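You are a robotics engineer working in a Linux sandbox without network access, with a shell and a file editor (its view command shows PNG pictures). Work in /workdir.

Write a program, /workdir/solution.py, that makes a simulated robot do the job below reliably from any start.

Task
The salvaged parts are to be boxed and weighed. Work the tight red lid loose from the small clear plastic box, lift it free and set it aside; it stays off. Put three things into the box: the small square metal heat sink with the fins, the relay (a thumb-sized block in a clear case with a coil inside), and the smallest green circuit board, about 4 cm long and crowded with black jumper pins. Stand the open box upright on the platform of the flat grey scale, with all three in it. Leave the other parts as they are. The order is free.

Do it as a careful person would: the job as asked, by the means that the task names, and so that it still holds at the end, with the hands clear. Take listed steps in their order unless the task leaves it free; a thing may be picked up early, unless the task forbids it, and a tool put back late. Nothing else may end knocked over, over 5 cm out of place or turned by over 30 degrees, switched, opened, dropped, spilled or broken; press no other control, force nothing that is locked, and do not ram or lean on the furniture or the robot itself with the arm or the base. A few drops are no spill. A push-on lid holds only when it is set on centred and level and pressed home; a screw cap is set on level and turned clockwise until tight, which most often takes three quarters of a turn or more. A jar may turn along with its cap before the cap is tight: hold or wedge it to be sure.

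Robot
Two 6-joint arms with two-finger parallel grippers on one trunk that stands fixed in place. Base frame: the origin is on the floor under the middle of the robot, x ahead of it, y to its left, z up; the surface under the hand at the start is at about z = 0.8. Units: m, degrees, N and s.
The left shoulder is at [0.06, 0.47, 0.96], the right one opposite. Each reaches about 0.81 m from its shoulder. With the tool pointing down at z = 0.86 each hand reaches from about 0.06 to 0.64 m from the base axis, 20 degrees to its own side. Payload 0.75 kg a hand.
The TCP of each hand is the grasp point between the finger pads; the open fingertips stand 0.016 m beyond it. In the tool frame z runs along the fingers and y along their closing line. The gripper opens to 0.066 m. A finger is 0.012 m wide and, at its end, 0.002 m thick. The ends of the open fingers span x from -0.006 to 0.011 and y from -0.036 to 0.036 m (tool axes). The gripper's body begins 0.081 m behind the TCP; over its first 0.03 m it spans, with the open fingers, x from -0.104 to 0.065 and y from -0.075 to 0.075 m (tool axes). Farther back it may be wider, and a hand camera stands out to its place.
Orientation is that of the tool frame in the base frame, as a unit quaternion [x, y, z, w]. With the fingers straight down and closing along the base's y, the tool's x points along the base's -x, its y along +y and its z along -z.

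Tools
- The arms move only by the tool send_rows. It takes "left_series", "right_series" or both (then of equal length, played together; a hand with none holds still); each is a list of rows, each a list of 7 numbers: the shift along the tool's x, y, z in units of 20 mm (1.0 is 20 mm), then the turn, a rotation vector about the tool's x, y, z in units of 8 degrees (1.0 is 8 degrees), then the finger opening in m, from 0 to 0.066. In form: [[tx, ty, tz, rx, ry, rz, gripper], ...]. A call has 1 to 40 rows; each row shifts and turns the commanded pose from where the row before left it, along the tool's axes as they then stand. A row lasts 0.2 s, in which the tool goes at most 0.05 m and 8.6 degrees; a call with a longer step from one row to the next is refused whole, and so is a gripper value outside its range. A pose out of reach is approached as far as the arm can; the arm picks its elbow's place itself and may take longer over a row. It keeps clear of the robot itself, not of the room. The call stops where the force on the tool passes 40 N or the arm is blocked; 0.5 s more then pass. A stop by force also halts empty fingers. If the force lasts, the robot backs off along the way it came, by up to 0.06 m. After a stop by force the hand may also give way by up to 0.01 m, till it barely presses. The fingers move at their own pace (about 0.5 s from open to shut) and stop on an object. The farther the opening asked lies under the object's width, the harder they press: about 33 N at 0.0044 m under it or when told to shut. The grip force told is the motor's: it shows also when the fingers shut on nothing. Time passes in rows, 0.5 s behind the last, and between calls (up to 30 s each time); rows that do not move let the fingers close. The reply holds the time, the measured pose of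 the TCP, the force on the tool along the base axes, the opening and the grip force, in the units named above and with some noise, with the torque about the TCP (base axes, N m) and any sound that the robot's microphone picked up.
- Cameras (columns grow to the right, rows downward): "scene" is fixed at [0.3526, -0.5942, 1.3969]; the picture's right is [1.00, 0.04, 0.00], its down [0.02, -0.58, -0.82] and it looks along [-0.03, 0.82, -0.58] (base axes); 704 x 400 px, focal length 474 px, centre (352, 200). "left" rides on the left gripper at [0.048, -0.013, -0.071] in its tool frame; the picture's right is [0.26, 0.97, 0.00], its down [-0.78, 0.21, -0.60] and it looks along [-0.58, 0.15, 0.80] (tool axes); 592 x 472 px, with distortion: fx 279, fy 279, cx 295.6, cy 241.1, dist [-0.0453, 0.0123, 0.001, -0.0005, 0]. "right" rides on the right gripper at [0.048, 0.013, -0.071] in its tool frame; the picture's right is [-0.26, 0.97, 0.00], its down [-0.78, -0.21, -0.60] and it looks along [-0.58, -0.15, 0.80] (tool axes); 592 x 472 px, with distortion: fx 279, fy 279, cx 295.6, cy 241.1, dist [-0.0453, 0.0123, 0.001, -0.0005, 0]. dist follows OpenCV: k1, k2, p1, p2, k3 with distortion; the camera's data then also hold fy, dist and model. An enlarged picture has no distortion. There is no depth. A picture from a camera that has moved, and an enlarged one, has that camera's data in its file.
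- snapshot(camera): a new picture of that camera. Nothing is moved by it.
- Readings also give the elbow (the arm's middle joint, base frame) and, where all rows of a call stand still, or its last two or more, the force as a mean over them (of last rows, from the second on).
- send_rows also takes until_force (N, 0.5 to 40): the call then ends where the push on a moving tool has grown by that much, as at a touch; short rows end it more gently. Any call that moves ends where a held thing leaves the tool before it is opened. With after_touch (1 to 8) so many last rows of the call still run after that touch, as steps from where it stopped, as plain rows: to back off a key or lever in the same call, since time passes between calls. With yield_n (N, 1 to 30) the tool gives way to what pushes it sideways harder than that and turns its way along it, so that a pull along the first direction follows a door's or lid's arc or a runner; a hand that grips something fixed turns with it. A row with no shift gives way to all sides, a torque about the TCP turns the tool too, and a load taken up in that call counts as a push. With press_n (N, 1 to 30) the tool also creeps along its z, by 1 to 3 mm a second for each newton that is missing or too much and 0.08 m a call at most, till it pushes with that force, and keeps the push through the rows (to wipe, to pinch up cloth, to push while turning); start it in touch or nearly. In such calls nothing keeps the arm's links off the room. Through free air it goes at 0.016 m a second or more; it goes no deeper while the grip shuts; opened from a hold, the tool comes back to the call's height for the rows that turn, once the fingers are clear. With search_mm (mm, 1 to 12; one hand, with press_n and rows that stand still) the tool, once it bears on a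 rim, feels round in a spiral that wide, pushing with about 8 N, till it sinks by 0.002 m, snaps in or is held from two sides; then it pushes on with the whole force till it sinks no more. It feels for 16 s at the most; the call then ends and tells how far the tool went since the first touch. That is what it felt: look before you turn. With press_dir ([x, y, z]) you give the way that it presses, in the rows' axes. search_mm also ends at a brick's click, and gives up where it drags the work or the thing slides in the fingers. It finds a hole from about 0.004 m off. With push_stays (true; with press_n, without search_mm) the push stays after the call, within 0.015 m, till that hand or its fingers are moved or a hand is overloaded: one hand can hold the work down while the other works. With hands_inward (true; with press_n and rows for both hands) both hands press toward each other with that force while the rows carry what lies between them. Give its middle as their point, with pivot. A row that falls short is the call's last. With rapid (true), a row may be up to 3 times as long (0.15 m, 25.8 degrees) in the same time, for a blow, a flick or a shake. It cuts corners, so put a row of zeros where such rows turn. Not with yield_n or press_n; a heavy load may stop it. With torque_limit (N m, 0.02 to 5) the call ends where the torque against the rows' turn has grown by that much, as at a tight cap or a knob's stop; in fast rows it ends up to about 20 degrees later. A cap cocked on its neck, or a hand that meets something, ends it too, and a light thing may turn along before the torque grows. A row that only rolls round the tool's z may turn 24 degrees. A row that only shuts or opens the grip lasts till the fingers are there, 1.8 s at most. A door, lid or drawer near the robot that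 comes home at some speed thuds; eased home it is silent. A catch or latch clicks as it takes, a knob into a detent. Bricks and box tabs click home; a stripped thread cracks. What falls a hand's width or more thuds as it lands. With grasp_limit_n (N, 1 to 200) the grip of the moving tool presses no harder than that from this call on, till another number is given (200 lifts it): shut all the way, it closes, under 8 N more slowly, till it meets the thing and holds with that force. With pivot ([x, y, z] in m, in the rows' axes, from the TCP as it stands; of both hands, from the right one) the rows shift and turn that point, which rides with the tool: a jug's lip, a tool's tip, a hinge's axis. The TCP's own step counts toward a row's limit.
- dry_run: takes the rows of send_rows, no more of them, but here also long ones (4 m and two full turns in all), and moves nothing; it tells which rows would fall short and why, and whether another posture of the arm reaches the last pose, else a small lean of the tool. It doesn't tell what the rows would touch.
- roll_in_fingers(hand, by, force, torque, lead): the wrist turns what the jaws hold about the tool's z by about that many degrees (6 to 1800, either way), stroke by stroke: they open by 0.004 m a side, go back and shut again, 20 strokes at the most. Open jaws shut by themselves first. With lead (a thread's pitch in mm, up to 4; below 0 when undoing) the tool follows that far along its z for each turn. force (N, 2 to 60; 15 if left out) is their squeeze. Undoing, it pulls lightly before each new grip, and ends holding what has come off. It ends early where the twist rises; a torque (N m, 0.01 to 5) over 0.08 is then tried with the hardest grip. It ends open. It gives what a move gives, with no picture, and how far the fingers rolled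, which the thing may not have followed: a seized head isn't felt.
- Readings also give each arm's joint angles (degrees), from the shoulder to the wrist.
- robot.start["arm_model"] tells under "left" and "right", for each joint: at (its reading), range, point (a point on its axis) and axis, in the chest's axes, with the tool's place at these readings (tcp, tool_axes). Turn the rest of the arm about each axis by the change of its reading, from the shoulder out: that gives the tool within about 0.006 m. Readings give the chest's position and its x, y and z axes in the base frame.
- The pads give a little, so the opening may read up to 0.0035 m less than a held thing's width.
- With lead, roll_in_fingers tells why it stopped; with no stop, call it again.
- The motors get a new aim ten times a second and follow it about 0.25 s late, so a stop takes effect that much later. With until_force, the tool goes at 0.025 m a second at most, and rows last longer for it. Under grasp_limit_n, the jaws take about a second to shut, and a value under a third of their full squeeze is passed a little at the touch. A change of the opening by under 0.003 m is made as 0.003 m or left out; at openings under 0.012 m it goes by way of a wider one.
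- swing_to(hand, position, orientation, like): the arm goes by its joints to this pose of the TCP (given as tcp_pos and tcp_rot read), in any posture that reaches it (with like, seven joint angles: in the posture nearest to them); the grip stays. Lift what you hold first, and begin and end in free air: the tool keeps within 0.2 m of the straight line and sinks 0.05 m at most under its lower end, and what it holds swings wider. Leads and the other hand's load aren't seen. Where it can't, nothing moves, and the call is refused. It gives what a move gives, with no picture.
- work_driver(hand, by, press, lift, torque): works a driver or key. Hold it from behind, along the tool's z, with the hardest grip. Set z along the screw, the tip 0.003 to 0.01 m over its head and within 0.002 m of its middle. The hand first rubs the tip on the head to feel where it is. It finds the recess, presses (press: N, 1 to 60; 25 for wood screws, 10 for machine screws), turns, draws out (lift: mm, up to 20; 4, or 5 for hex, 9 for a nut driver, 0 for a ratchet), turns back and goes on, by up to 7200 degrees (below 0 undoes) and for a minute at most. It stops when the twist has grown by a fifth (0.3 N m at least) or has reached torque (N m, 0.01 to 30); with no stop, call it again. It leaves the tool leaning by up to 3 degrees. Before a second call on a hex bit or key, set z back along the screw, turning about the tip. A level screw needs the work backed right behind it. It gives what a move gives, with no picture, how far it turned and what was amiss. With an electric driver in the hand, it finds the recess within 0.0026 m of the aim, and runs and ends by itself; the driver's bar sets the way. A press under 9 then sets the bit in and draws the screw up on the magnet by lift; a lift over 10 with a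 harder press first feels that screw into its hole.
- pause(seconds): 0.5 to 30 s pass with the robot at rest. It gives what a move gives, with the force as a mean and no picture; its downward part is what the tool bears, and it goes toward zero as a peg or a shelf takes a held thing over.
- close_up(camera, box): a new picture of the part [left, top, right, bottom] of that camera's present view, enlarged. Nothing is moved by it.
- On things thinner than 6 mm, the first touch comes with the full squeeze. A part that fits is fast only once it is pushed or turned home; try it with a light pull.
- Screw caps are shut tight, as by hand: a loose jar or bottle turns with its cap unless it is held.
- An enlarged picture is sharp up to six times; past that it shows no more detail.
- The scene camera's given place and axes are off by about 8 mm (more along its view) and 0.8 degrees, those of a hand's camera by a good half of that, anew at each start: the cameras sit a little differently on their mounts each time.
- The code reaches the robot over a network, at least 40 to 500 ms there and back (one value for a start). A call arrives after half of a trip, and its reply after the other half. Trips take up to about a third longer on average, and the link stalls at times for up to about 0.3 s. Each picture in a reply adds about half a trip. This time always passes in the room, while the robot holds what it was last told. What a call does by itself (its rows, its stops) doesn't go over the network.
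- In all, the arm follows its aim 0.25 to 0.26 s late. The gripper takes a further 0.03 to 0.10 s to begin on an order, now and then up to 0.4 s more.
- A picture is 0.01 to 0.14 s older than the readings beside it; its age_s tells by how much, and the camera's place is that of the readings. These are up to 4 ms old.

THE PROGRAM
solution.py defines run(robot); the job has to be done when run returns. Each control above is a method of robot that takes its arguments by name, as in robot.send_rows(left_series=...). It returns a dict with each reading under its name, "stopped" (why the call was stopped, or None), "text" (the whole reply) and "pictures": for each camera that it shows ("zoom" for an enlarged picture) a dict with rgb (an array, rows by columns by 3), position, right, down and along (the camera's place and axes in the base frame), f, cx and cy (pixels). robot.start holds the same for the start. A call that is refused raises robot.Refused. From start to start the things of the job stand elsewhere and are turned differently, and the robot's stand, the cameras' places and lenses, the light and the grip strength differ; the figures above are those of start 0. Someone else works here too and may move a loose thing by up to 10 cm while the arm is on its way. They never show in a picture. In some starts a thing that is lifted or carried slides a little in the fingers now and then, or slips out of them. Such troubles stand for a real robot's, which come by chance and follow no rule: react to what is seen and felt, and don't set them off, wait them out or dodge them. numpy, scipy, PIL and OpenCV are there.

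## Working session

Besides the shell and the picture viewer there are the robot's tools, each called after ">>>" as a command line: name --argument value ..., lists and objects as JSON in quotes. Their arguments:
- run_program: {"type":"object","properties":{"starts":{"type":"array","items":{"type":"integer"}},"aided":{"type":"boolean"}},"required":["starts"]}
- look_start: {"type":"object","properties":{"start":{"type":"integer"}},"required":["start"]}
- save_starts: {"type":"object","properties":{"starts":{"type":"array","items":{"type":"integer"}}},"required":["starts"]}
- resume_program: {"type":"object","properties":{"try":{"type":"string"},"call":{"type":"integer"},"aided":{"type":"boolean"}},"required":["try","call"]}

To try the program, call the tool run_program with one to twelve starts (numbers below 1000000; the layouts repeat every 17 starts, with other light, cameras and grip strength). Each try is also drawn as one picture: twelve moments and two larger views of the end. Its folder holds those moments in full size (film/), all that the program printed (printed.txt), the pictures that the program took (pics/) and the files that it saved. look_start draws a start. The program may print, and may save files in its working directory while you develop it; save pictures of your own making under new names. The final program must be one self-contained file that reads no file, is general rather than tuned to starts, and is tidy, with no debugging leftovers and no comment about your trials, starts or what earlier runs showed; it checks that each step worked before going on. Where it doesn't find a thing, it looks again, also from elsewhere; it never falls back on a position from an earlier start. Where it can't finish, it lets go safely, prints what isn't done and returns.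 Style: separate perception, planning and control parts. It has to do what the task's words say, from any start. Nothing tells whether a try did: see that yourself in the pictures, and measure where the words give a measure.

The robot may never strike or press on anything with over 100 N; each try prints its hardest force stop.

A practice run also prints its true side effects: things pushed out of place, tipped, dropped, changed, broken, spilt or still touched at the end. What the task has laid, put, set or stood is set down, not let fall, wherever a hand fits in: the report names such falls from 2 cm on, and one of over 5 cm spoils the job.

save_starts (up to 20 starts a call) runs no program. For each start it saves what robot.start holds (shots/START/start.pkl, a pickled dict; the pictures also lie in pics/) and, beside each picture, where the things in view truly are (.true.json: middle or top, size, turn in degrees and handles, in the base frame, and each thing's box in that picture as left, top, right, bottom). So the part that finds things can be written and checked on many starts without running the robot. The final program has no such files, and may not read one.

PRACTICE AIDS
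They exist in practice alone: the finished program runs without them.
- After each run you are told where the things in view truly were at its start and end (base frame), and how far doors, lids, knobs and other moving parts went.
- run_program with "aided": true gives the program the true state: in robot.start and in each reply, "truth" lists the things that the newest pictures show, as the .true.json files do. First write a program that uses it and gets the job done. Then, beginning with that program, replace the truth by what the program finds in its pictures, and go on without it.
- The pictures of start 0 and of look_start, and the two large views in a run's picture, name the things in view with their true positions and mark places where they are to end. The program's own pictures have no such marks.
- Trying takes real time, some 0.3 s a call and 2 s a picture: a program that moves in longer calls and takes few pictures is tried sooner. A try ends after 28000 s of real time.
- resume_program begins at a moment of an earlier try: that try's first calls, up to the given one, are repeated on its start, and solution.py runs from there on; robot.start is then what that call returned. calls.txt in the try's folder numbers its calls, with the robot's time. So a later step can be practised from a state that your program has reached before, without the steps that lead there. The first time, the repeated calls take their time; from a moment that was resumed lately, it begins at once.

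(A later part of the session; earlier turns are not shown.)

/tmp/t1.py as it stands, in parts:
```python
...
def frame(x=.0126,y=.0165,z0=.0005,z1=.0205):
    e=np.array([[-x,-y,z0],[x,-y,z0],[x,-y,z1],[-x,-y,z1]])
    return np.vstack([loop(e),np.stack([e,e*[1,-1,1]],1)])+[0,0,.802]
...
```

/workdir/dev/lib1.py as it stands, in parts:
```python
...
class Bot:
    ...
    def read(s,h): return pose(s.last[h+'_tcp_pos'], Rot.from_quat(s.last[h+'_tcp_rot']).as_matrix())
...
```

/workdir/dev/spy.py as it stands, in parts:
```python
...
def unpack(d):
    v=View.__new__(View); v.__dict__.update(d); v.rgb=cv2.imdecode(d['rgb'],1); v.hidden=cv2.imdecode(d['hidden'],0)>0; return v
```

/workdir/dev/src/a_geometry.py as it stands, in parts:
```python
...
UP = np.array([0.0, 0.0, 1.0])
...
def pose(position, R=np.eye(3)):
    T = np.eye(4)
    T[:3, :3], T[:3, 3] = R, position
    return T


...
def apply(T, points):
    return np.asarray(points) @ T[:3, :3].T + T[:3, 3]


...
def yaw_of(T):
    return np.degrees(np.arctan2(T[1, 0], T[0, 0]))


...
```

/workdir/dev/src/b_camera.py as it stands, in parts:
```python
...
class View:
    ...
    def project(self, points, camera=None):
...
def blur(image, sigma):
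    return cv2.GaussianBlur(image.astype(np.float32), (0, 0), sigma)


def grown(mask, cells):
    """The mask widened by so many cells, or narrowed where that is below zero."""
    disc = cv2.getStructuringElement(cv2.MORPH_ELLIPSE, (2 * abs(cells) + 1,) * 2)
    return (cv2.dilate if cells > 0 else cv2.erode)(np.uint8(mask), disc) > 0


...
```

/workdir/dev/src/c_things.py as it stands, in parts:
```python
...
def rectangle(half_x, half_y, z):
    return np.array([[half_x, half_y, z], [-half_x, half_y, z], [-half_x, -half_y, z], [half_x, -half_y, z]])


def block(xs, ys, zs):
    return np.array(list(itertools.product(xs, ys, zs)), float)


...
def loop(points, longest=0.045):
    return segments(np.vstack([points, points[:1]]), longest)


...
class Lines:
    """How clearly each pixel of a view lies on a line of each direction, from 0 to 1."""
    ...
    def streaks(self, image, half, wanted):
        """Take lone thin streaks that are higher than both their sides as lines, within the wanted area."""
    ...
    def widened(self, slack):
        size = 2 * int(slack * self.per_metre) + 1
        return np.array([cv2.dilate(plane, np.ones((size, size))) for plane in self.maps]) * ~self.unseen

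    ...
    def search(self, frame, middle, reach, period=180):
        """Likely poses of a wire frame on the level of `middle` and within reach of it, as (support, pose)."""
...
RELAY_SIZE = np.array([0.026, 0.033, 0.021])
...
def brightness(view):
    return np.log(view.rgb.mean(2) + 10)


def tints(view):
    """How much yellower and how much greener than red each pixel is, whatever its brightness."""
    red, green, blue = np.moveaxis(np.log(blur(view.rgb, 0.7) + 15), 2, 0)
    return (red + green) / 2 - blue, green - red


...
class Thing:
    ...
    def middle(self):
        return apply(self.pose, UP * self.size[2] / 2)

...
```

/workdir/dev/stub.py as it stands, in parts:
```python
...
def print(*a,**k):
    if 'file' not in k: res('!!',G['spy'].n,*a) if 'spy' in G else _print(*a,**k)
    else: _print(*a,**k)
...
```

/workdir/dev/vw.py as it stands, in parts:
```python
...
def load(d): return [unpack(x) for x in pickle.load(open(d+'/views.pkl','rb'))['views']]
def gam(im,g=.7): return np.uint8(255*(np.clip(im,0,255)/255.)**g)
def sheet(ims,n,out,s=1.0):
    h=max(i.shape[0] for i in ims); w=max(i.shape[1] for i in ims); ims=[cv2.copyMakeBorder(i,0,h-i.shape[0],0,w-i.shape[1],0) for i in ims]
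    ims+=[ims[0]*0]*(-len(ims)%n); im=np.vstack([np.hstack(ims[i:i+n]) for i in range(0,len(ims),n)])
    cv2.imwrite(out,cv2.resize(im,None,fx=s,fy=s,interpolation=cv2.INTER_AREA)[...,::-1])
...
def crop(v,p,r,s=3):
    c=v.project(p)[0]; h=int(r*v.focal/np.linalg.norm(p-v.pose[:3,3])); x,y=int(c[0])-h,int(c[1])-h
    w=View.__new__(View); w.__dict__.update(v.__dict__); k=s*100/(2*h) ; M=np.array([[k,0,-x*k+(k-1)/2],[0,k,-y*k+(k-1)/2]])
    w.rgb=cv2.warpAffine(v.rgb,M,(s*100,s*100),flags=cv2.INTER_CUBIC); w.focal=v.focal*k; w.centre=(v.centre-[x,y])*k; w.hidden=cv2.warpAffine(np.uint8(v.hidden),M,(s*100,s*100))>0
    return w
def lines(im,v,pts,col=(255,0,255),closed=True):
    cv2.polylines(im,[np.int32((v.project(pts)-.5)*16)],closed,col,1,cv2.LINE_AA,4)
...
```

View /tmp/a.png

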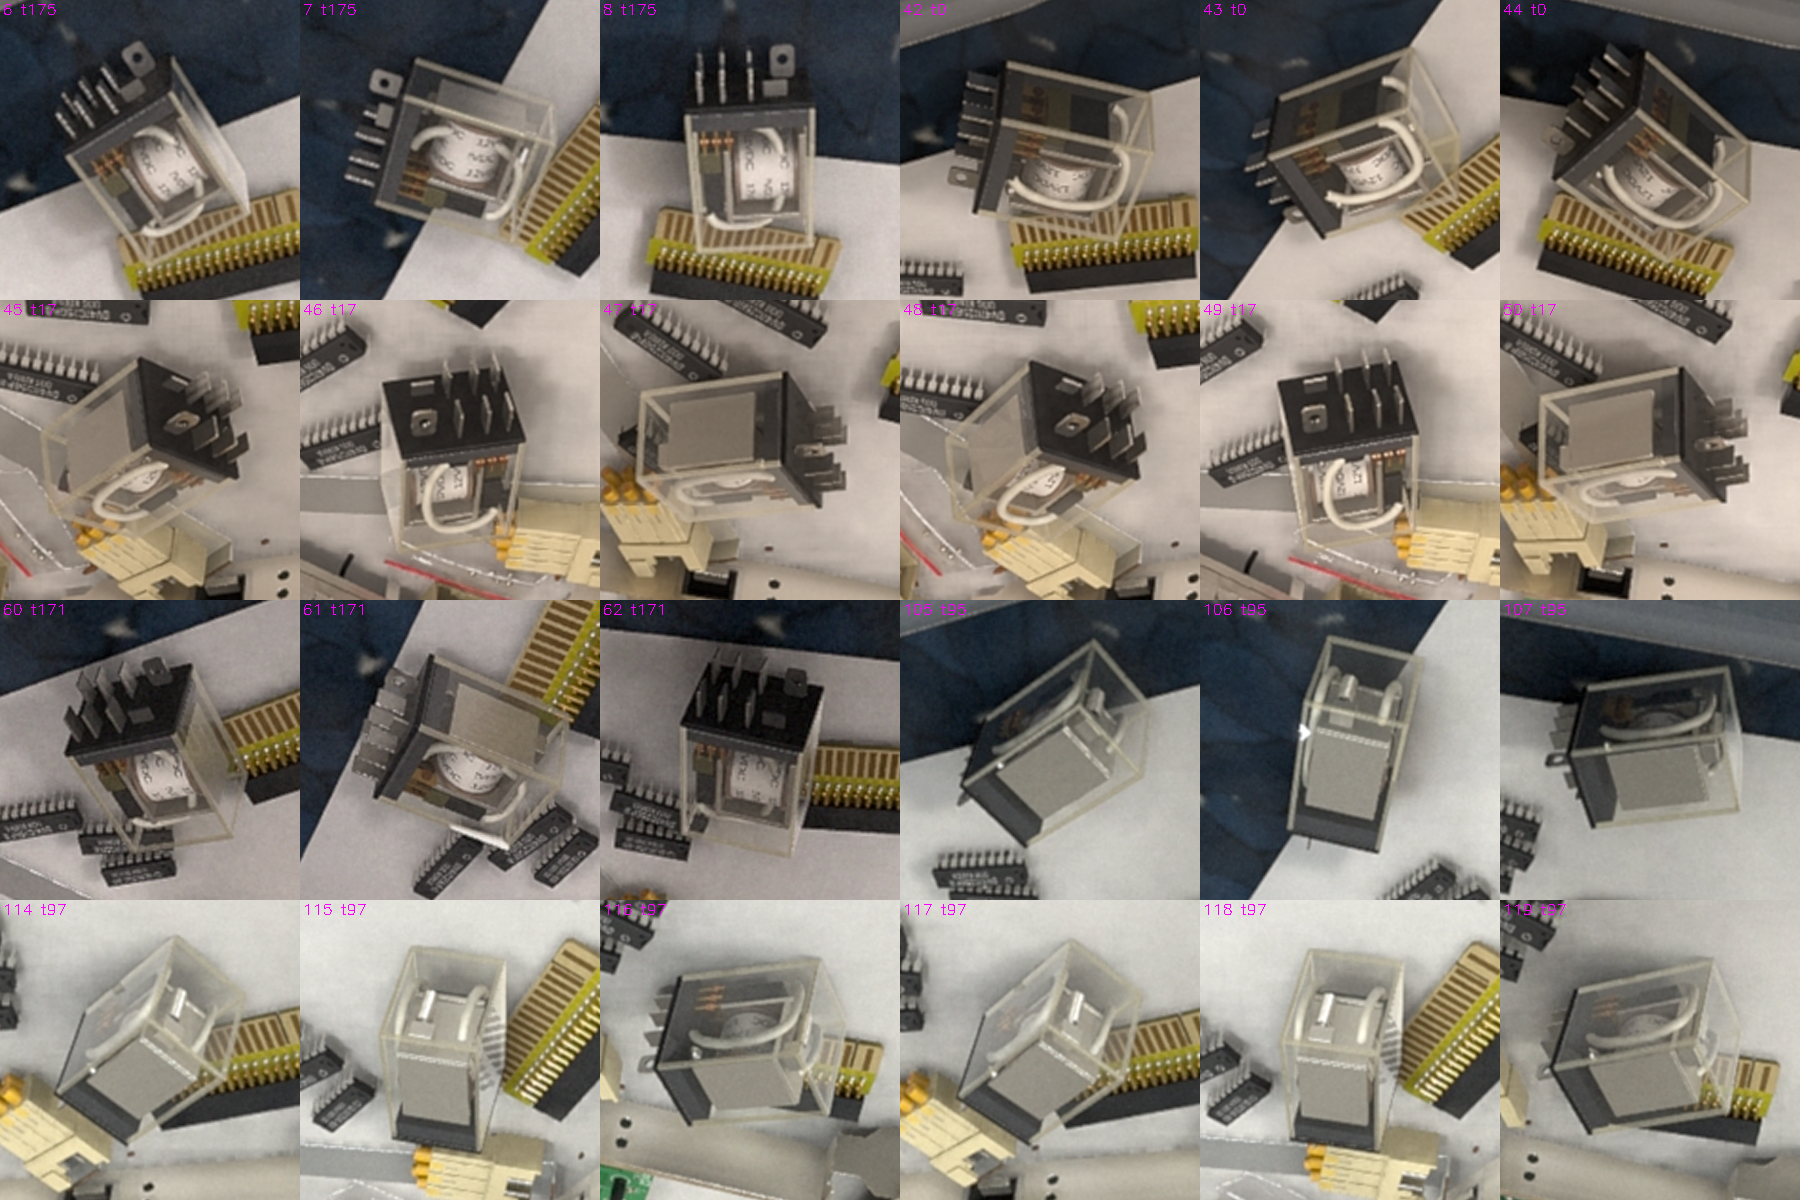

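```bash
cd /workdir && cat > dev/e53.py <<'EOF'
import os; os.environ['OMP_NUM_THREADS']='1'; os.environ['OPENBLAS_NUM_THREADS']='1'
exec(open('/workdir/dev/vw.py').read())
cv2.setNumThreads(1)
def placed(frame,places,z):
    R=Rotation.from_euler('ZYX',places[:,2:]).as_matrix()
    ends=frame.reshape(-1,3)@R.transpose(0,2,1)
    return ends+np.c_[places[:,:2],z-ends[...,2].min(1)][:,None]
def sup(L,frame,places,z,maps):
    ends=placed(frame,places,z)
    pixels = L.view.project(ends.reshape(-1, 3)).reshape(len(places), -1, 2, 2)
    run = pixels[:, :, 1] - pixels[:, :, 0]
    direction = np.round(np.arctan2(run[..., 1], run[..., 0]) / L.ANGLES[1]).astype(int) % 12
    total = missing = 0
    for share in (0.125, 0.375, 0.625, 0.875):
        spots = np.clip(pixels[:, :, 0] + run * share, 0, np.array(maps.shape[:0:-1]) - 1).astype(int)
        total = total + maps[direction, spots[..., 1], spots[..., 0]] / 4
        missing = missing + L.unseen[spots[..., 1], spots[..., 0]] / 4
    lengths = np.linalg.norm(frame[:, 1] - frame[:, 0], axis=1)
    return total @ lengths / ((1 - 0.7 * missing) @ lengths)
def hullcols(v,sm,pts):
    m=cv2.fillConvexPoly(np.zeros(v.hidden.shape,np.uint8),cv2.convexHull(np.int32(v.project(pts))),1)>0
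    return m&~v.hidden
def cands(view,middle,reach):
    yellow, green = tints(view); B=brightness(view)
    light = B > np.percentile(B, 70); y0=np.median(yellow[light]); g0=np.median(green[light]); b0=np.median(B[light])
    gaudy = (yellow - y0 > 0.45) | (abs(green - g0) > 0.2)
    L = Lines(view, middle).streaks(yellow, 0.006, ~grown(gaudy, 3))
    end = rectangle(0.0124, 0.01, -0.016)
    case = np.vstack([loop(end), np.stack([end, end * [1, 1, -1]], 1)])
    W={s:L.widened(s) for s in(.0016,.0008,.0004,.0006,0)}; fin=(L.maps+W[.0006])/2
    around=np.array(list(itertools.product((-1,0,1),repeat=5))); out=[]
    for axes, needed in (([0, 2, 1], 0.42), ([1, 2, 0], 0.45), ([1, 0, 2], 0.45)):
        size = RELAY_SIZE[[0, 2, 1]][axes]; fr=case[...,axes]; z=middle[2]+size[2]/2+fr[...,2].min()
        for s0, found in L.search(fr + UP * size[2] / 2, middle, reach, 360):
            p=np.r_[found[:2,3],np.radians(yaw_of(found)),0,0]; p0=p.copy()
            for s,m in ((.0024,.0016),(.0016,.0016),(.0012,.0008),(.0008,.0008),(.0006,.0004),(.0004,.0004),(.0002,0)):
                P=p+around*s*[1,1,50,50,50]; p=P[sup(L,fr,P,z,W[m]).argmax()]
            s1=sup(L,fr,p[None],z,fin)[0]
            if s1<s0: p,s1=p0,s0
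            R=Rotation.from_euler('ZYX',p[2:]).as_matrix(); e=placed(fr,p[None],z)[0]; T=pose(e[0]-R@fr[0,0],R)
            base=hullcols(view,B,apply(T,block((-.0115,.0115),(-.009,.009),(.0125,.016))[:,axes]))
            body=hullcols(view,B,apply(T,block((-.008,.008),(-.006,.006),(-.009,.007))[:,axes]))
            allm=hullcols(view,B,apply(T,block((-.011,.011),(-.009,.009),(-.01,.016))[:,axes]))
            if base.sum()<10 or body.sum()<10: continue
            out.append(dict(s0=s0,s1=s1,needed=needed,T=T,axes=axes,tilt=np.degrees(np.arccos(R[2,2])),base=np.percentile(B[base],[25,50,75])-b0,body=np.percentile(B[body],[25,50,75])-b0,
              blue=np.mean(yellow[allm]-y0<-.22),gaudy=gaudy[allm].mean(),yb=np.median(yellow[base])-y0,fr=apply(T,fr.reshape(-1,3))))
    return out
def one(k):
    v=unpack(D[k]); t=v.T['clear relay']; c=np.array(t['centre'])+v.off
    return k,c,cands(v,np.r_[c[:2],.802],.1)
if __name__=='__main__':
    D=pickle.load(open('/workdir/dev/drops.pkl','rb'))
    import multiprocessing as mp
    with mp.Pool(2) as P: R=P.map(one,range(len(D)))
    pickle.dump(R,open('/tmp/R.pkl','wb'))
EOF
time python3 dev/e53.py
```

```text
/workdir/dev/e53.py:45: RuntimeWarning: invalid value encountered in arccos
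  out.append(dict(s0=s0,s1=s1,needed=needed,T=T,axes=axes,tilt=np.degrees(np.arccos(R[2,2])),base=np.percentile(B[base],[25,50,75])-b0,body=np.percentile(B[body],[25,50,75])-b0,
/workdir/dev/e53.py:45: RuntimeWarning: invalid value encountered in arccos
  out.append(dict(s0=s0,s1=s1,needed=needed,T=T,axes=axes,tilt=np.degrees(np.arccos(R[2,2])),base=np.percentile(B[base],[25,50,75])-b0,body=np.percentile(B[body],[25,50,75])-b0,

real	2m58.768s
user	5m31.059s
sys	0m8.665s
```

```bash
cd /workdir && cat > dev/e54.py <<'EOF'
import pickle,numpy as np
np.set_printoptions(precision=2,suppress=True,linewidth=200)
R=pickle.load(open('/tmp/R.pkl','rb'))
P=[];N=[]
for k,c,C in R:
    for x in C: x['d']=np.linalg.norm(x['T'][:2,3]-c[:2]); x['k']=k; x['c']=x['s1']/x['needed']
    p=max([x for x in C if x['d']<.008],key=lambda x:x['c'],default=None)
    if p: P.append(p)
    else: print('none',k)
    N+=[x for x in C if x['d']>.03]
f=lambda x:'%3d %.2f>%.2f t%2.0f ax%s d%.0f base%s body%s blue%.2f gaudy%.2f yb%.2f'%(x['k'],x['s0']/x['needed'],x['c'],x['tilt'],x['axes'],x['d']*1000,x['base'],x['body'],x['blue'],x['gaudy'],x['yb'])
for x in sorted(P,key=lambda x:x['c'])[:32]: print(f(x))
print()
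for x in sorted(N,key=lambda x:-x['c'])[:25]: print(f(x))
for key in('base','body','blue','gaudy','yb'): print(key,np.percentile([x[key] for x in P],[0,5,50,95,100],axis=0).T)
print(np.percentile([x['base'][1]-x['body'][2] for x in P],[0,5,50,95,100]))
EOF
python3 dev/e54.py
```

```text
none 47
none 49
none 50
 46 0.60>0.60 tnan ax[1, 0, 2] d4 base[-0.59 -0.32 -0.22] body[-1.44 -1.02 -0.51] blue0.00 gaudy0.03 yb0.07
  8 0.52>0.70 t11 ax[0, 2, 1] d3 base[-2.02 -1.67 -1.36] body[-0.93 -0.53 -0.13] blue0.07 gaudy0.03 yb-0.03
115 0.64>0.72 t 5 ax[1, 2, 0] d1 base[-0.67 -0.43 -0.41] body[-0.42 -0.33 -0.25] blue0.00 gaudy0.00 yb0.07
 62 0.54>0.73 t19 ax[0, 2, 1] d3 base[-2.09 -1.25 -0.77] body[-1.1  -0.77 -0.33] blue0.00 gaudy0.00 yb0.00
 48 0.40>0.73 t16 ax[1, 2, 0] d3 base[-1.65 -1.43 -1.05] body[-1.02 -0.54 -0.35] blue0.00 gaudy0.01 yb0.00
 61 0.58>0.75 t 5 ax[1, 2, 0] d4 base[-1.15 -1.02 -0.8 ] body[-0.51 -0.35 -0.23] blue0.00 gaudy0.01 yb-0.01
 45 0.45>0.76 t16 ax[1, 2, 0] d4 base[-1.64 -1.47 -1.14] body[-0.85 -0.39 -0.34] blue0.00 gaudy0.00 yb0.00
 12 0.69>0.76 t 2 ax[1, 2, 0] d5 base[-1.12 -0.92 -0.76] body[-1.14 -1.01 -0.68] blue0.00 gaudy0.01 yb0.04
 66 0.63>0.76 t 3 ax[0, 2, 1] d6 base[-0.87 -0.54 -0.4 ] body[-0.91 -0.47 -0.06] blue0.00 gaudy0.06 yb0.08
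 72 0.71>0.77 t 6 ax[1, 2, 0] d5 base[-0.96 -0.85 -0.64] body[-1.08 -0.83 -0.25] blue0.00 gaudy0.02 yb0.05
 94 0.52>0.79 t 8 ax[0, 2, 1] d2 base[-1.03 -0.9  -0.75] body[-0.34 -0.32 -0.2 ] blue0.00 gaudy0.00 yb-0.01
 88 0.79>0.79 t 0 ax[1, 2, 0] d3 base[-1.01 -0.85 -0.51] body[-0.37 -0.35 -0.18] blue0.00 gaudy0.00 yb0.01
 17 0.65>0.80 t 5 ax[0, 2, 1] d4 base[-1.03 -0.88 -0.62] body[-0.81 -0.39 -0.17] blue0.00 gaudy0.02 yb0.04
122 0.79>0.82 t 1 ax[1, 2, 0] d0 base[-1.23 -1.07 -0.75] body[-0.65 -0.48 -0.44] blue0.00 gaudy0.00 yb0.02
 71 0.82>0.83 t 1 ax[1, 2, 0] d4 base[-0.91 -0.81 -0.65] body[-1.   -0.8  -0.52] blue0.00 gaudy0.02 yb0.05
 68 0.63>0.84 t 3 ax[0, 2, 1] d8 base[-0.94 -0.61 -0.33] body[-0.86 -0.55 -0.23] blue0.00 gaudy0.06 yb0.08
 20 0.75>0.86 t 2 ax[1, 0, 2] d4 base[-1.71 -1.63 -1.52] body[-1.64 -1.04 -0.53] blue0.00 gaudy0.02 yb0.01
 19 0.69>0.86 t 6 ax[1, 2, 0] d3 base[-1.19 -1.07 -0.91] body[-1.89 -1.45 -1.05] blue0.01 gaudy0.00 yb-0.05
 15 0.74>0.86 t 5 ax[0, 2, 1] d4 base[-1.   -0.88 -0.82] body[-0.89 -0.56 -0.27] blue0.00 gaudy0.01 yb0.01
 44 0.81>0.87 t 6 ax[1, 2, 0] d3 base[-1.91 -1.66 -1.19] body[-1.15 -0.91 -0.49] blue0.00 gaudy0.01 yb0.03
121 0.74>0.88 t 3 ax[1, 2, 0] d2 base[-0.6  -0.56 -0.35] body[-0.57 -0.41 -0.32] blue0.00 gaudy0.00 yb0.07
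  6 0.44>0.88 t19 ax[1, 0, 2] d7 base[-0.69 -0.37 -0.08] body[-1.09 -0.78 -0.23] blue0.00 gaudy0.02 yb0.07
 83 0.80>0.89 t 5 ax[1, 2, 0] d2 base[-1.68 -1.35 -0.96] body[-0.51 -0.36 -0.31] blue0.00 gaudy0.00 yb0.03
 60 0.70>0.89 t 5 ax[0, 2, 1] d4 base[-1.86 -1.51 -1.09] body[-1.01 -0.61 -0.29] blue0.00 gaudy0.01 yb-0.01
 43 0.79>0.90 t 7 ax[1, 2, 0] d5 base[-1.43 -1.15 -0.95] body[-1.21 -0.69 -0.17] blue0.00 gaudy0.01 yb0.00
 51 0.92>0.92 t 0 ax[0, 2, 1] d4 base[-1.3  -1.08 -1.01] body[-1.02 -0.5  -0.16] blue0.00 gaudy0.02 yb0.04
114 0.53>0.92 t 6 ax[1, 2, 0] d2 base[-0.83 -0.4  -0.38] body[-0.4  -0.37 -0.23] blue0.00 gaudy0.00 yb0.05
120 0.44>0.94 t 2 ax[1, 2, 0] d2 base[-0.92 -0.61 -0.4 ] body[-0.43 -0.39 -0.27] blue0.00 gaudy0.00 yb0.05
 86 0.92>0.94 t 1 ax[1, 2, 0] d3 base[-1.67 -1.52 -0.98] body[-0.56 -0.38 -0.33] blue0.00 gaudy0.00 yb0.03
 18 0.95>0.95 t 0 ax[1, 0, 2] d2 base[-1.67 -1.55 -1.42] body[-1.67 -1.43 -1.06] blue0.00 gaudy0.00 yb0.00
 16 0.71>0.96 t13 ax[0, 2, 1] d6 base[-0.43 -0.22  0.03] body[-0.76 -0.47 -0.12] blue0.00 gaudy0.03 yb0.05
 80 0.94>0.96 t 1 ax[1, 2, 0] d3 base[-1.7  -1.49 -0.97] body[-0.51 -0.34 -0.27] blue0.00 gaudy0.00 yb0.02

112 0.82>1.02 t 3 ax[0, 2, 1] d98 base[-0.82 -0.75 -0.72] body[-0.93 -0.79 -0.74] blue0.00 gaudy0.00 yb-0.09
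112 0.78>1.01 t 4 ax[0, 2, 1] d99 base[-0.82 -0.75 -0.72] body[-0.93 -0.79 -0.74] blue0.00 gaudy0.00 yb-0.09
101 0.72>0.97 t 6 ax[0, 2, 1] d33 base[-1.68 -1.59 -1.5 ] body[-1.52 -1.45 -1.37] blue0.60 gaudy0.43 yb-0.34
 56 0.64>0.96 t13 ax[1, 2, 0] d31 base[-1.3  -0.46 -0.12] body[-0.76 -0.59 -0.25] blue0.17 gaudy0.05 yb-0.01
  6 0.52>0.95 t16 ax[1, 0, 2] d64 base[-1.2  -1.16 -1.12] body[-1.17 -1.13 -1.1 ] blue0.73 gaudy0.06 yb-0.25
  6 0.52>0.95 t16 ax[1, 0, 2] d64 base[-1.2  -1.16 -1.12] body[-1.17 -1.13 -1.1 ] blue0.73 gaudy0.06 yb-0.25
 73 0.80>0.92 t 5 ax[0, 2, 1] d100 base[-1.66 -1.56 -1.47] body[-2.05 -1.81 -1.66] blue0.55 gaudy0.14 yb-0.22
 73 0.75>0.92 t 5 ax[0, 2, 1] d100 base[-1.67 -1.57 -1.47] body[-2.05 -1.81 -1.66] blue0.55 gaudy0.14 yb-0.22
112 0.55>0.91 t11 ax[1, 0, 2] d91 base[-0.8  -0.75 -0.72] body[-0.91 -0.78 -0.74] blue0.00 gaudy0.00 yb-0.08
112 0.55>0.91 t11 ax[1, 0, 2] d91 base[-0.8  -0.75 -0.72] body[-0.91 -0.78 -0.74] blue0.00 gaudy0.00 yb-0.08
112 0.67>0.91 t11 ax[1, 0, 2] d92 base[-0.8  -0.75 -0.72] body[-0.9  -0.78 -0.73] blue0.00 gaudy0.00 yb-0.08
112 0.67>0.91 t11 ax[1, 0, 2] d92 base[-0.8  -0.75 -0.72] body[-0.9  -0.78 -0.73] blue0.00 gaudy0.00 yb-0.08
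117 0.82>0.90 t 6 ax[1, 2, 0] d99 base[-0.83 -0.72 -0.32] body[-1.07 -0.89 -0.76] blue0.47 gaudy0.45 yb0.07
 73 0.82>0.89 t 3 ax[0, 2, 1] d100 base[-1.66 -1.56 -1.47] body[-2.05 -1.81 -1.66] blue0.55 gaudy0.15 yb-0.22
 42 0.81>0.89 t 4 ax[0, 2, 1] d101 base[-0.14 -0.03 -0.  ] body[-1.82 -1.12 -0.03] blue0.00 gaudy0.14 yb-0.01
 63 0.64>0.88 t11 ax[1, 0, 2] d60 base[-1.22 -1.18 -1.14] body[-1.2  -1.16 -1.12] blue0.77 gaudy0.12 yb-0.26
 63 0.64>0.88 t11 ax[1, 0, 2] d60 base[-1.22 -1.18 -1.14] body[-1.2  -1.16 -1.12] blue0.77 gaudy0.12 yb-0.26
 63 0.80>0.88 t 2 ax[0, 2, 1] d61 base[-1.02 -0.69 -0.08] body[-2.12 -1.52 -1.16] blue0.00 gaudy0.09 yb0.01
112 0.52>0.87 t 5 ax[1, 0, 2] d87 base[-0.82 -0.75 -0.72] body[-0.96 -0.8  -0.74] blue0.00 gaudy0.00 yb-0.09
112 0.52>0.87 t 5 ax[1, 0, 2] d87 base[-0.82 -0.75 -0.72] body[-0.96 -0.8  -0.74] blue0.00 gaudy0.00 yb-0.09
 63 0.70>0.87 t15 ax[1, 2, 0] d48 base[-0.06 -0.02  0.  ] body[-1.25 -1.2  -1.14] blue0.41 gaudy0.01 yb-0.01
 34 0.78>0.87 t 1 ax[0, 2, 1] d38 base[-1.31 -1.22 -1.14] body[-1.31 -1.27 -1.2 ] blue0.21 gaudy0.00 yb-0.16
 19 0.47>0.87 t 7 ax[0, 2, 1] d75 base[-1.08 -0.16 -0.01] body[-1.02 -0.99 -0.96] blue0.13 gaudy0.00 yb-0.03
 27 0.86>0.87 t 3 ax[0, 2, 1] d38 base[-1.61 -1.56 -1.49] body[-1.72 -1.6  -1.47] blue0.36 gaudy0.04 yb-0.20
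 31 0.69>0.86 t 5 ax[0, 2, 1] d39 base[-1.28 -1.21 -1.13] body[-1.3  -1.25 -1.16] blue0.21 gaudy0.00 yb-0.16
base [[-2.09 -1.77 -1.15 -0.79 -0.43]
 [-1.67 -1.52 -0.98 -0.37 -0.22]
 [-1.52 -1.14 -0.79 -0.32  0.03]]
body [[-1.89 -1.21 -0.76 -0.36 -0.32]
 [-1.45 -0.94 -0.43 -0.31 -0.24]
 [-1.06 -0.53 -0.25 -0.1   0.03]]
blue [0.   0.   0.   0.   0.07]
gaudy [0.   0.   0.01 0.03 0.06]
yb [-0.05 -0.02  0.02  0.07  0.14]
[-1.55 -1.22 -0.73 -0.04  0.19]
```

```bash
cd /workdir && cat >> dev/e54.py <<'EOF'
print('----')
ok=lambda x:x['blue']<.1 and x['gaudy']<.1 and x['body'][1]<-.15 and max(x['body'][2],x['base'][2])-min(x['body'][0],x['base'][0])>.25 and x['base'][1]<-.2
print('pos lost',[x['k'] for x in P if not ok(x)])
best={}
for x in N:
    if ok(x) and x['c']>best.get(x['k'],{'c':0})['c']: best[x['k']]=x
L=sorted(best.values(),key=lambda x:-x['c'])
for x in L[:18]: print(f(x))
print(np.percentile([x['c'] for x in L],[10,50,75,90]),np.percentile([x['s0']/x['needed'] for x in N if ok(x)],[90,99,100]))
pickle.dump(L[:24],open('/tmp/L.pkl','wb'))
EOF
python3 dev/e54.py | sed -n '/----/,$p'
cat > dev/e55.py <<'EOF'
exec(open('/workdir/dev/vw.py').read())
D=pickle.load(open('/workdir/dev/drops.pkl','rb')); ims=[]
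for x in pickle.load(open('/tmp/L.pkl','rb')):
    v=crop(unpack(D[x['k']]),x['T'][:3,3],.04,2); im=gam(v.rgb,.85)
    for s in x['fr'].reshape(-1,2,3): lines(im,v,s,(0,255,0),False)
    cv2.putText(im,'%d %.2f'%(x['k'],x['c']),(2,14),0,.5,(255,0,255),1); ims.append(im)
sheet(ims,8,'/tmp/a.png')
EOF
python3 dev/e55.py
```

```text
----
pos lost []
 63 0.80>0.88 t 2 ax[0, 2, 1] d61 base[-1.02 -0.69 -0.08] body[-2.12 -1.52 -1.16] blue0.00 gaudy0.09 yb0.01
 61 0.70>0.81 t 5 ax[0, 2, 1] d123 base[-0.76 -0.6  -0.48] body[-0.92 -0.47 -0.08] blue0.02 gaudy0.09 yb0.09
114 0.70>0.78 t 9 ax[0, 2, 1] d31 base[-0.47 -0.4  -0.38] body[-0.96 -0.41 -0.23] blue0.00 gaudy0.00 yb0.06
 73 0.53>0.76 t 6 ax[0, 2, 1] d91 base[-1.07 -0.8  -0.61] body[-0.54 -0.44 -0.4 ] blue0.01 gaudy0.03 yb0.12
 27 0.40>0.75 t13 ax[1, 2, 0] d136 base[-0.63 -0.49 -0.15] body[-0.56 -0.36 -0.14] blue0.00 gaudy0.00 yb0.20
 28 0.64>0.74 t 3 ax[0, 2, 1] d76 base[-1.07 -1.    0.01] body[-1.02 -0.98 -0.96] blue0.01 gaudy0.00 yb-0.10
 50 0.49>0.74 t12 ax[1, 2, 0] d30 base[-0.51 -0.2  -0.12] body[-0.45 -0.25 -0.13] blue0.00 gaudy0.01 yb0.23
 46 0.54>0.73 t 3 ax[0, 2, 1] d76 base[-2.05 -1.76 -1.27] body[-1.17 -0.69 -0.23] blue0.00 gaudy0.07 yb-0.01
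 65 0.55>0.72 t12 ax[1, 0, 2] d31 base[-1.08 -0.58 -0.05] body[-1.06 -0.81 -0.5 ] blue0.00 gaudy0.00 yb0.01
 12 0.70>0.70 t 0 ax[0, 2, 1] d87 base[-0.87 -0.52 -0.46] body[-0.76 -0.66 -0.58] blue0.00 gaudy0.02 yb0.12
 31 0.52>0.70 t 5 ax[0, 2, 1] d73 base[-1.06 -0.84  0.02] body[-1.   -0.97 -0.93] blue0.02 gaudy0.00 yb-0.08
 88 0.52>0.70 t17 ax[0, 2, 1] d53 base[-0.96 -0.71 -0.5 ] body[-0.55 -0.46 -0.41] blue0.02 gaudy0.06 yb0.05
 49 0.55>0.69 t16 ax[1, 0, 2] d94 base[-0.72 -0.58 -0.39] body[-0.57 -0.53 -0.49] blue0.04 gaudy0.03 yb0.02
102 0.56>0.69 t21 ax[0, 2, 1] d134 base[-0.35 -0.21 -0.12] body[-0.34 -0.2  -0.09] blue0.00 gaudy0.04 yb0.05
 60 0.48>0.69 t 5 ax[1, 2, 0] d133 base[-0.6  -0.39 -0.3 ] body[-0.59 -0.28  0.03] blue0.00 gaudy0.04 yb0.05
 86 0.39>0.69 t13 ax[1, 2, 0] d50 base[-0.62 -0.45 -0.38] body[-0.73 -0.53 -0.44] blue0.00 gaudy0.05 yb0.11
 85 0.38>0.68 t11 ax[1, 2, 0] d47 base[-1.12 -0.8  -0.55] body[-0.55 -0.45 -0.4 ] blue0.02 gaudy0.07 yb0.07
 47 0.45>0.68 t 9 ax[0, 2, 1] d92 base[-1.14 -0.95 -0.93] body[-0.9  -0.4  -0.16] blue0.00 gaudy0.00 yb0.15
[0.49 0.61 0.68 0.72] [0.55 0.7  0.8 ]
```

View /tmp/a.png

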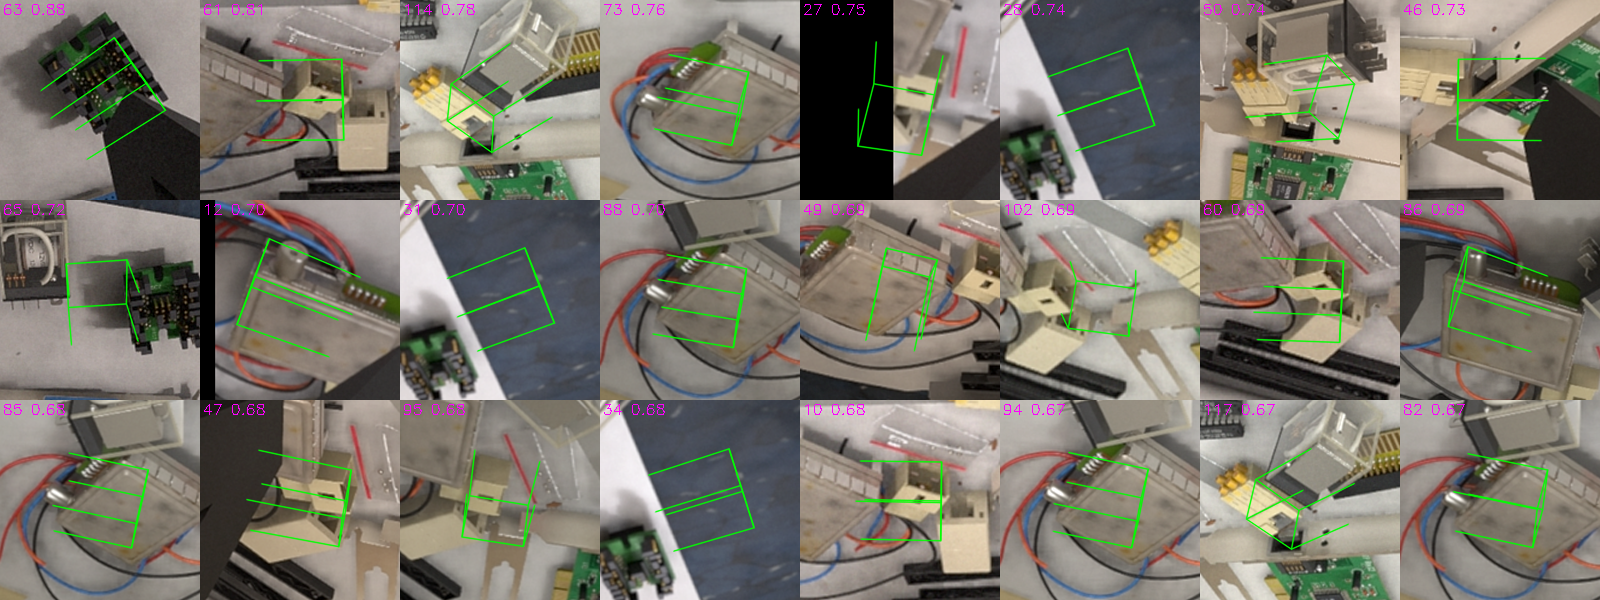

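```bash
cd /workdir && cat > dev/e56.py <<'EOF'
exec(open('/workdir/dev/vw.py').read())
D=pickle.load(open('/workdir/dev/drops.pkl','rb')); R=pickle.load(open('/tmp/R.pkl','rb'))
def samp(v,img,pts):
    return cv2.remap(img,np.float32(v.project(pts)-.5)[None],None,cv2.INTER_LINEAR,borderMode=cv2.BORDER_REPLICATE)[0]
for k,c,C in R:
    v=unpack(D[k]); yellow,green=tints(v); B=blur(brightness(v),.7); light=B>np.percentile(B,70); B=B-np.median(B[light]); yellow=yellow-np.median(yellow[light]); green=green-np.median(green[light])
    for x in C:
        ax=x['axes']; T=x['T']
        g=block(np.linspace(-.0105,.0105,12),np.linspace(-.0085,.0085,12),np.linspace(.0125,.0155,4))[:,ax]; g=g[g[:,2]>g[:,2].max()-1e-6]
        x['strip']=samp(v,B,apply(T,g))
        g=block(np.linspace(-.0105,.0105,9),np.linspace(-.0085,.0085,7),np.linspace(-.011,.015,9))[:,ax]
        p=apply(T,g); x['B']=samp(v,B,p); x['Y']=samp(v,yellow,p); x['Gn']=samp(v,green,p)
pickle.dump(R,open('/tmp/R2.pkl','wb'))
EOF
python3 dev/e56.py; cat > dev/e57.py <<'EOF'
import pickle,numpy as np
np.set_printoptions(precision=2,suppress=True,linewidth=200)
R=pickle.load(open('/tmp/R2.pkl','rb'))
def ev(name,score,show=0):
    P=[];N=[]
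    for k,c,C in R:
        for x in C: x['d']=np.linalg.norm(x['T'][:2,3]-c[:2]); x['k']=k; x['c']=score(x)
        P.append(max([x for x in C if x['d']<.008],key=lambda x:x['c'],default=dict(c=0,k=k))); N.append(max([x for x in C if x['d']>.02],key=lambda x:x['c'],default=dict(c=0,k=k)))
    p=np.array([x['c'] for x in P]); n=np.array([x['c'] for x in N]); b=np.sort(p.reshape(-1,3),1)
    print(name,'pos',np.percentile(p,[5,10,25,50]),'best3',np.sort(b[:,2])[:7],'2nd',np.sort(b[:,1])[:7],'neg',np.sort(n)[::-1][:7],np.median(n).round(2),'wins',(p>n).sum())
    if show:
        f=lambda x:'%3d %.2f>%.2f c%.2f t%2.0f ax%s d%.0f strip%s B%s off%.2f'%(x['k'],x['s0']/x['needed'],x['s1']/x['needed'],x['c'],x['tilt'],x['axes'],x['d']*1000,np.percentile(x['strip'],[10,50,90]),np.percentile(x['B'],[10,50,90]),off(x))
        for x in sorted(P,key=lambda x:x['c'])[:show]: print(f(x) if 'T' in x else x)
        for x in sorted(N,key=lambda x:-x['c'])[:show]: print('N',f(x))
off=lambda x:np.mean((abs(x['Y']-.03)>.2)|(abs(x['Gn'])>.15))
base=lambda x:x['s1']/x['needed']
ev('level',lambda x:x['s0']/x['needed']); ev('tilt',base)
ev('off',lambda x:base(x)-off(x))
dark=lambda x,t=-.7:np.mean(x['strip']<t)
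ev('off+dark',lambda x:base(x)-off(x)-.3*(1-dark(x)))
con=lambda x:np.percentile(x['B'],85)-np.percentile(x['strip'],75)
for w in(.15,.25,.35):
  ev('off+con',lambda x:base(x)-off(x)+w*(np.clip(con(x)/.6,0,1)-1))
ev('off+con',lambda x:base(x)-off(x)+.3*(np.clip(con(x)/.6,0,1)-1),14)
EOF
python3 dev/e57.py
```

```text
level pos [0.54 0.61 0.79 0.99] best3 [0.4  0.59 0.6  0.76 0.8  0.88 0.9 ] 2nd [0.   0.45 0.55 0.64 0.64 0.73 0.73] neg [0.94 0.94 0.91 0.9  0.87 0.86 0.83] 0.64 wins 106
tilt pos [0.73 0.77 0.94 1.08] best3 [0.73 0.76 0.89 0.94 0.95 0.96 0.98] 2nd [0.   0.6  0.75 0.84 0.86 0.86 0.88] neg [1.02 1.01 0.98 0.97 0.97 0.95 0.95] 0.75 wins 111
off pos [0.69 0.75 0.91 1.05] best3 [0.71 0.74 0.85 0.86 0.91 0.91 0.93] 2nd [0.   0.54 0.73 0.77 0.79 0.82 0.83] neg [1.02 0.97 0.96 0.94 0.91 0.89 0.87] 0.61 wins 114
off+dark pos [0.64 0.71 0.89 1.02] best3 [0.71 0.73 0.77 0.82 0.9  0.91 0.91] 2nd [0.   0.5  0.7  0.71 0.76 0.76 0.79] neg [1.02 0.8  0.78 0.78 0.69 0.67 0.67] 0.39 wins 118
off+con pos [0.67 0.72 0.9  1.05] best3 [0.71 0.74 0.79 0.85 0.9  0.91 0.93] 2nd [0.   0.5  0.7  0.73 0.76 0.76 0.81] neg [0.88 0.87 0.83 0.82 0.8  0.8  0.78] 0.49 wins 118
off+con pos [0.64 0.71 0.89 1.05] best3 [0.71 0.74 0.79 0.85 0.89 0.91 0.93] 2nd [0.   0.5  0.7  0.73 0.76 0.76 0.81] neg [0.87 0.8  0.8  0.78 0.76 0.75 0.75] 0.43 wins 119
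off+con pos [0.6  0.71 0.88 1.05] best3 [0.71 0.74 0.79 0.85 0.88 0.91 0.93] 2nd [0.   0.5  0.7  0.73 0.76 0.76 0.81] neg [0.87 0.8  0.8  0.76 0.74 0.71 0.68] 0.38 wins 119
off+con pos [0.63 0.71 0.89 1.05] best3 [0.71 0.74 0.79 0.85 0.89 0.91 0.93] 2nd [0.   0.5  0.7  0.73 0.76 0.76 0.81] neg [0.87 0.8  0.8  0.76 0.74 0.73 0.72] 0.4 wins 119
{'c': 0, 'k': 47}
{'c': 0, 'k': 49}
{'c': 0, 'k': 50}
 46 0.52>0.54 c0.50 t 1 ax[1, 2, 0] d3 strip[-1.68 -1.58 -1.3 ] B[-1.72 -1.17 -0.22] off0.04
 19 0.69>0.86 c0.53 t 6 ax[1, 2, 0] d3 strip[-1.1  -0.89 -0.8 ] B[-1.99 -1.2  -0.9 ] off0.03
 62 0.45>0.56 c0.54 t 3 ax[0, 2, 1] d6 strip[-2.24 -2.1  -1.05] B[-2.21 -1.39 -0.51] off0.03
121 0.49>0.84 c0.63 t 1 ax[1, 2, 0] d1 strip[-1.52 -1.33 -0.23] B[-0.75 -0.45 -0.26] off0.00
  8 0.52>0.70 c0.64 t11 ax[0, 2, 1] d3 strip[-2.01 -1.63 -1.1 ] B[-1.77 -0.84 -0.02] off0.07
 66 0.74>0.74 c0.67 t 0 ax[1, 2, 0] d3 strip[-1.5  -1.37 -0.55] B[-1.54 -0.93 -0.  ] off0.07
 72 0.71>0.77 c0.69 t 6 ax[1, 2, 0] d5 strip[-0.97 -0.94 -0.92] B[-1.11 -0.82 -0.09] off0.08
 12 0.69>0.76 c0.70 t 2 ax[1, 2, 0] d5 strip[-1.1  -0.93 -0.91] B[-1.14 -0.86 -0.13] off0.06
  6 0.71>0.75 c0.70 t 1 ax[0, 2, 1] d1 strip[-1.69 -1.46 -0.96] B[-1.54 -0.85 -0.05] off0.05
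 48 0.40>0.73 c0.71 t16 ax[1, 2, 0] d3 strip[-1.69 -1.59 -1.15] B[-1.64 -0.75 -0.2 ] off0.02
115 0.64>0.72 c0.72 t 5 ax[1, 2, 0] d1 strip[-1.31 -1.19 -1.07] B[-0.53 -0.38 -0.23] off0.00
N   5 0.90>0.92 c0.87 t 8 ax[0, 2, 1] d25 strip[-1.52 -1.06 -0.52] B[-0.97 -0.31 -0.07] off0.05
N  42 0.81>0.89 c0.80 t 4 ax[0, 2, 1] d101 strip[-1.69 -1.25 -0.75] B[-2.03 -0.9   0.01] off0.09
N  56 0.51>0.81 c0.80 t 9 ax[1, 2, 0] d22 strip[-1.46 -1.05 -0.43] B[-1.34 -0.63 -0.18] off0.02
N  75 0.71>0.78 c0.76 t 2 ax[1, 2, 0] d21 strip[-0.83 -0.77 -0.43] B[-0.74 -0.18 -0.02] off0.02
N  87 0.57>0.82 c0.74 t 5 ax[1, 2, 0] d21 strip[-0.82 -0.72 -0.35] B[-0.73 -0.18 -0.04] off0.02
N 112 0.82>1.02 c0.73 t 3 ax[0, 2, 1] d98 strip[-1.24 -0.76 -0.72] B[-1.39 -0.78 -0.71] off0.00
N  59 0.58>0.81 c0.72 t16 ax[0, 2, 1] d97 strip[-0.71 -0.58 -0.52] B[-1.8  -1.18 -0.05] off0.03
N  93 0.48>0.98 c0.71 t11 ax[0, 2, 1] d21 strip[-0.74 -0.31 -0.2 ] B[-0.6  -0.31 -0.11] off0.02
N   4 0.76>0.76 c0.68 t 0 ax[1, 2, 0] d26 strip[-0.65 -0.47 -0.34] B[-0.7  -0.3   0.04] off0.00
N  10 0.60>0.97 c0.67 t12 ax[0, 2, 1] d21 strip[-0.5  -0.27 -0.  ] B[-0.63 -0.05  0.07] off0.09
N 106 0.69>0.69 c0.66 t 0 ax[1, 0, 2] d111 strip[-1.65 -1.4  -0.73] B[-1.57 -1.32 -0.7 ] off0.02
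N   2 0.94>0.94 c0.66 t 2 ax[0, 2, 1] d22 strip[-0.29 -0.18 -0.12] B[-0.75 -0.2  -0.07] off0.00
N  90 0.46>0.95 c0.65 t 9 ax[0, 2, 1] d24 strip[-0.5  -0.27 -0.17] B[-0.44 -0.23 -0.09] off0.04
N  39 0.39>0.65 c0.64 t10 ax[1, 2, 0] d101 strip[-2.03 -1.6  -0.34] B[-1.57 -0.2  -0.02] off0.01
```

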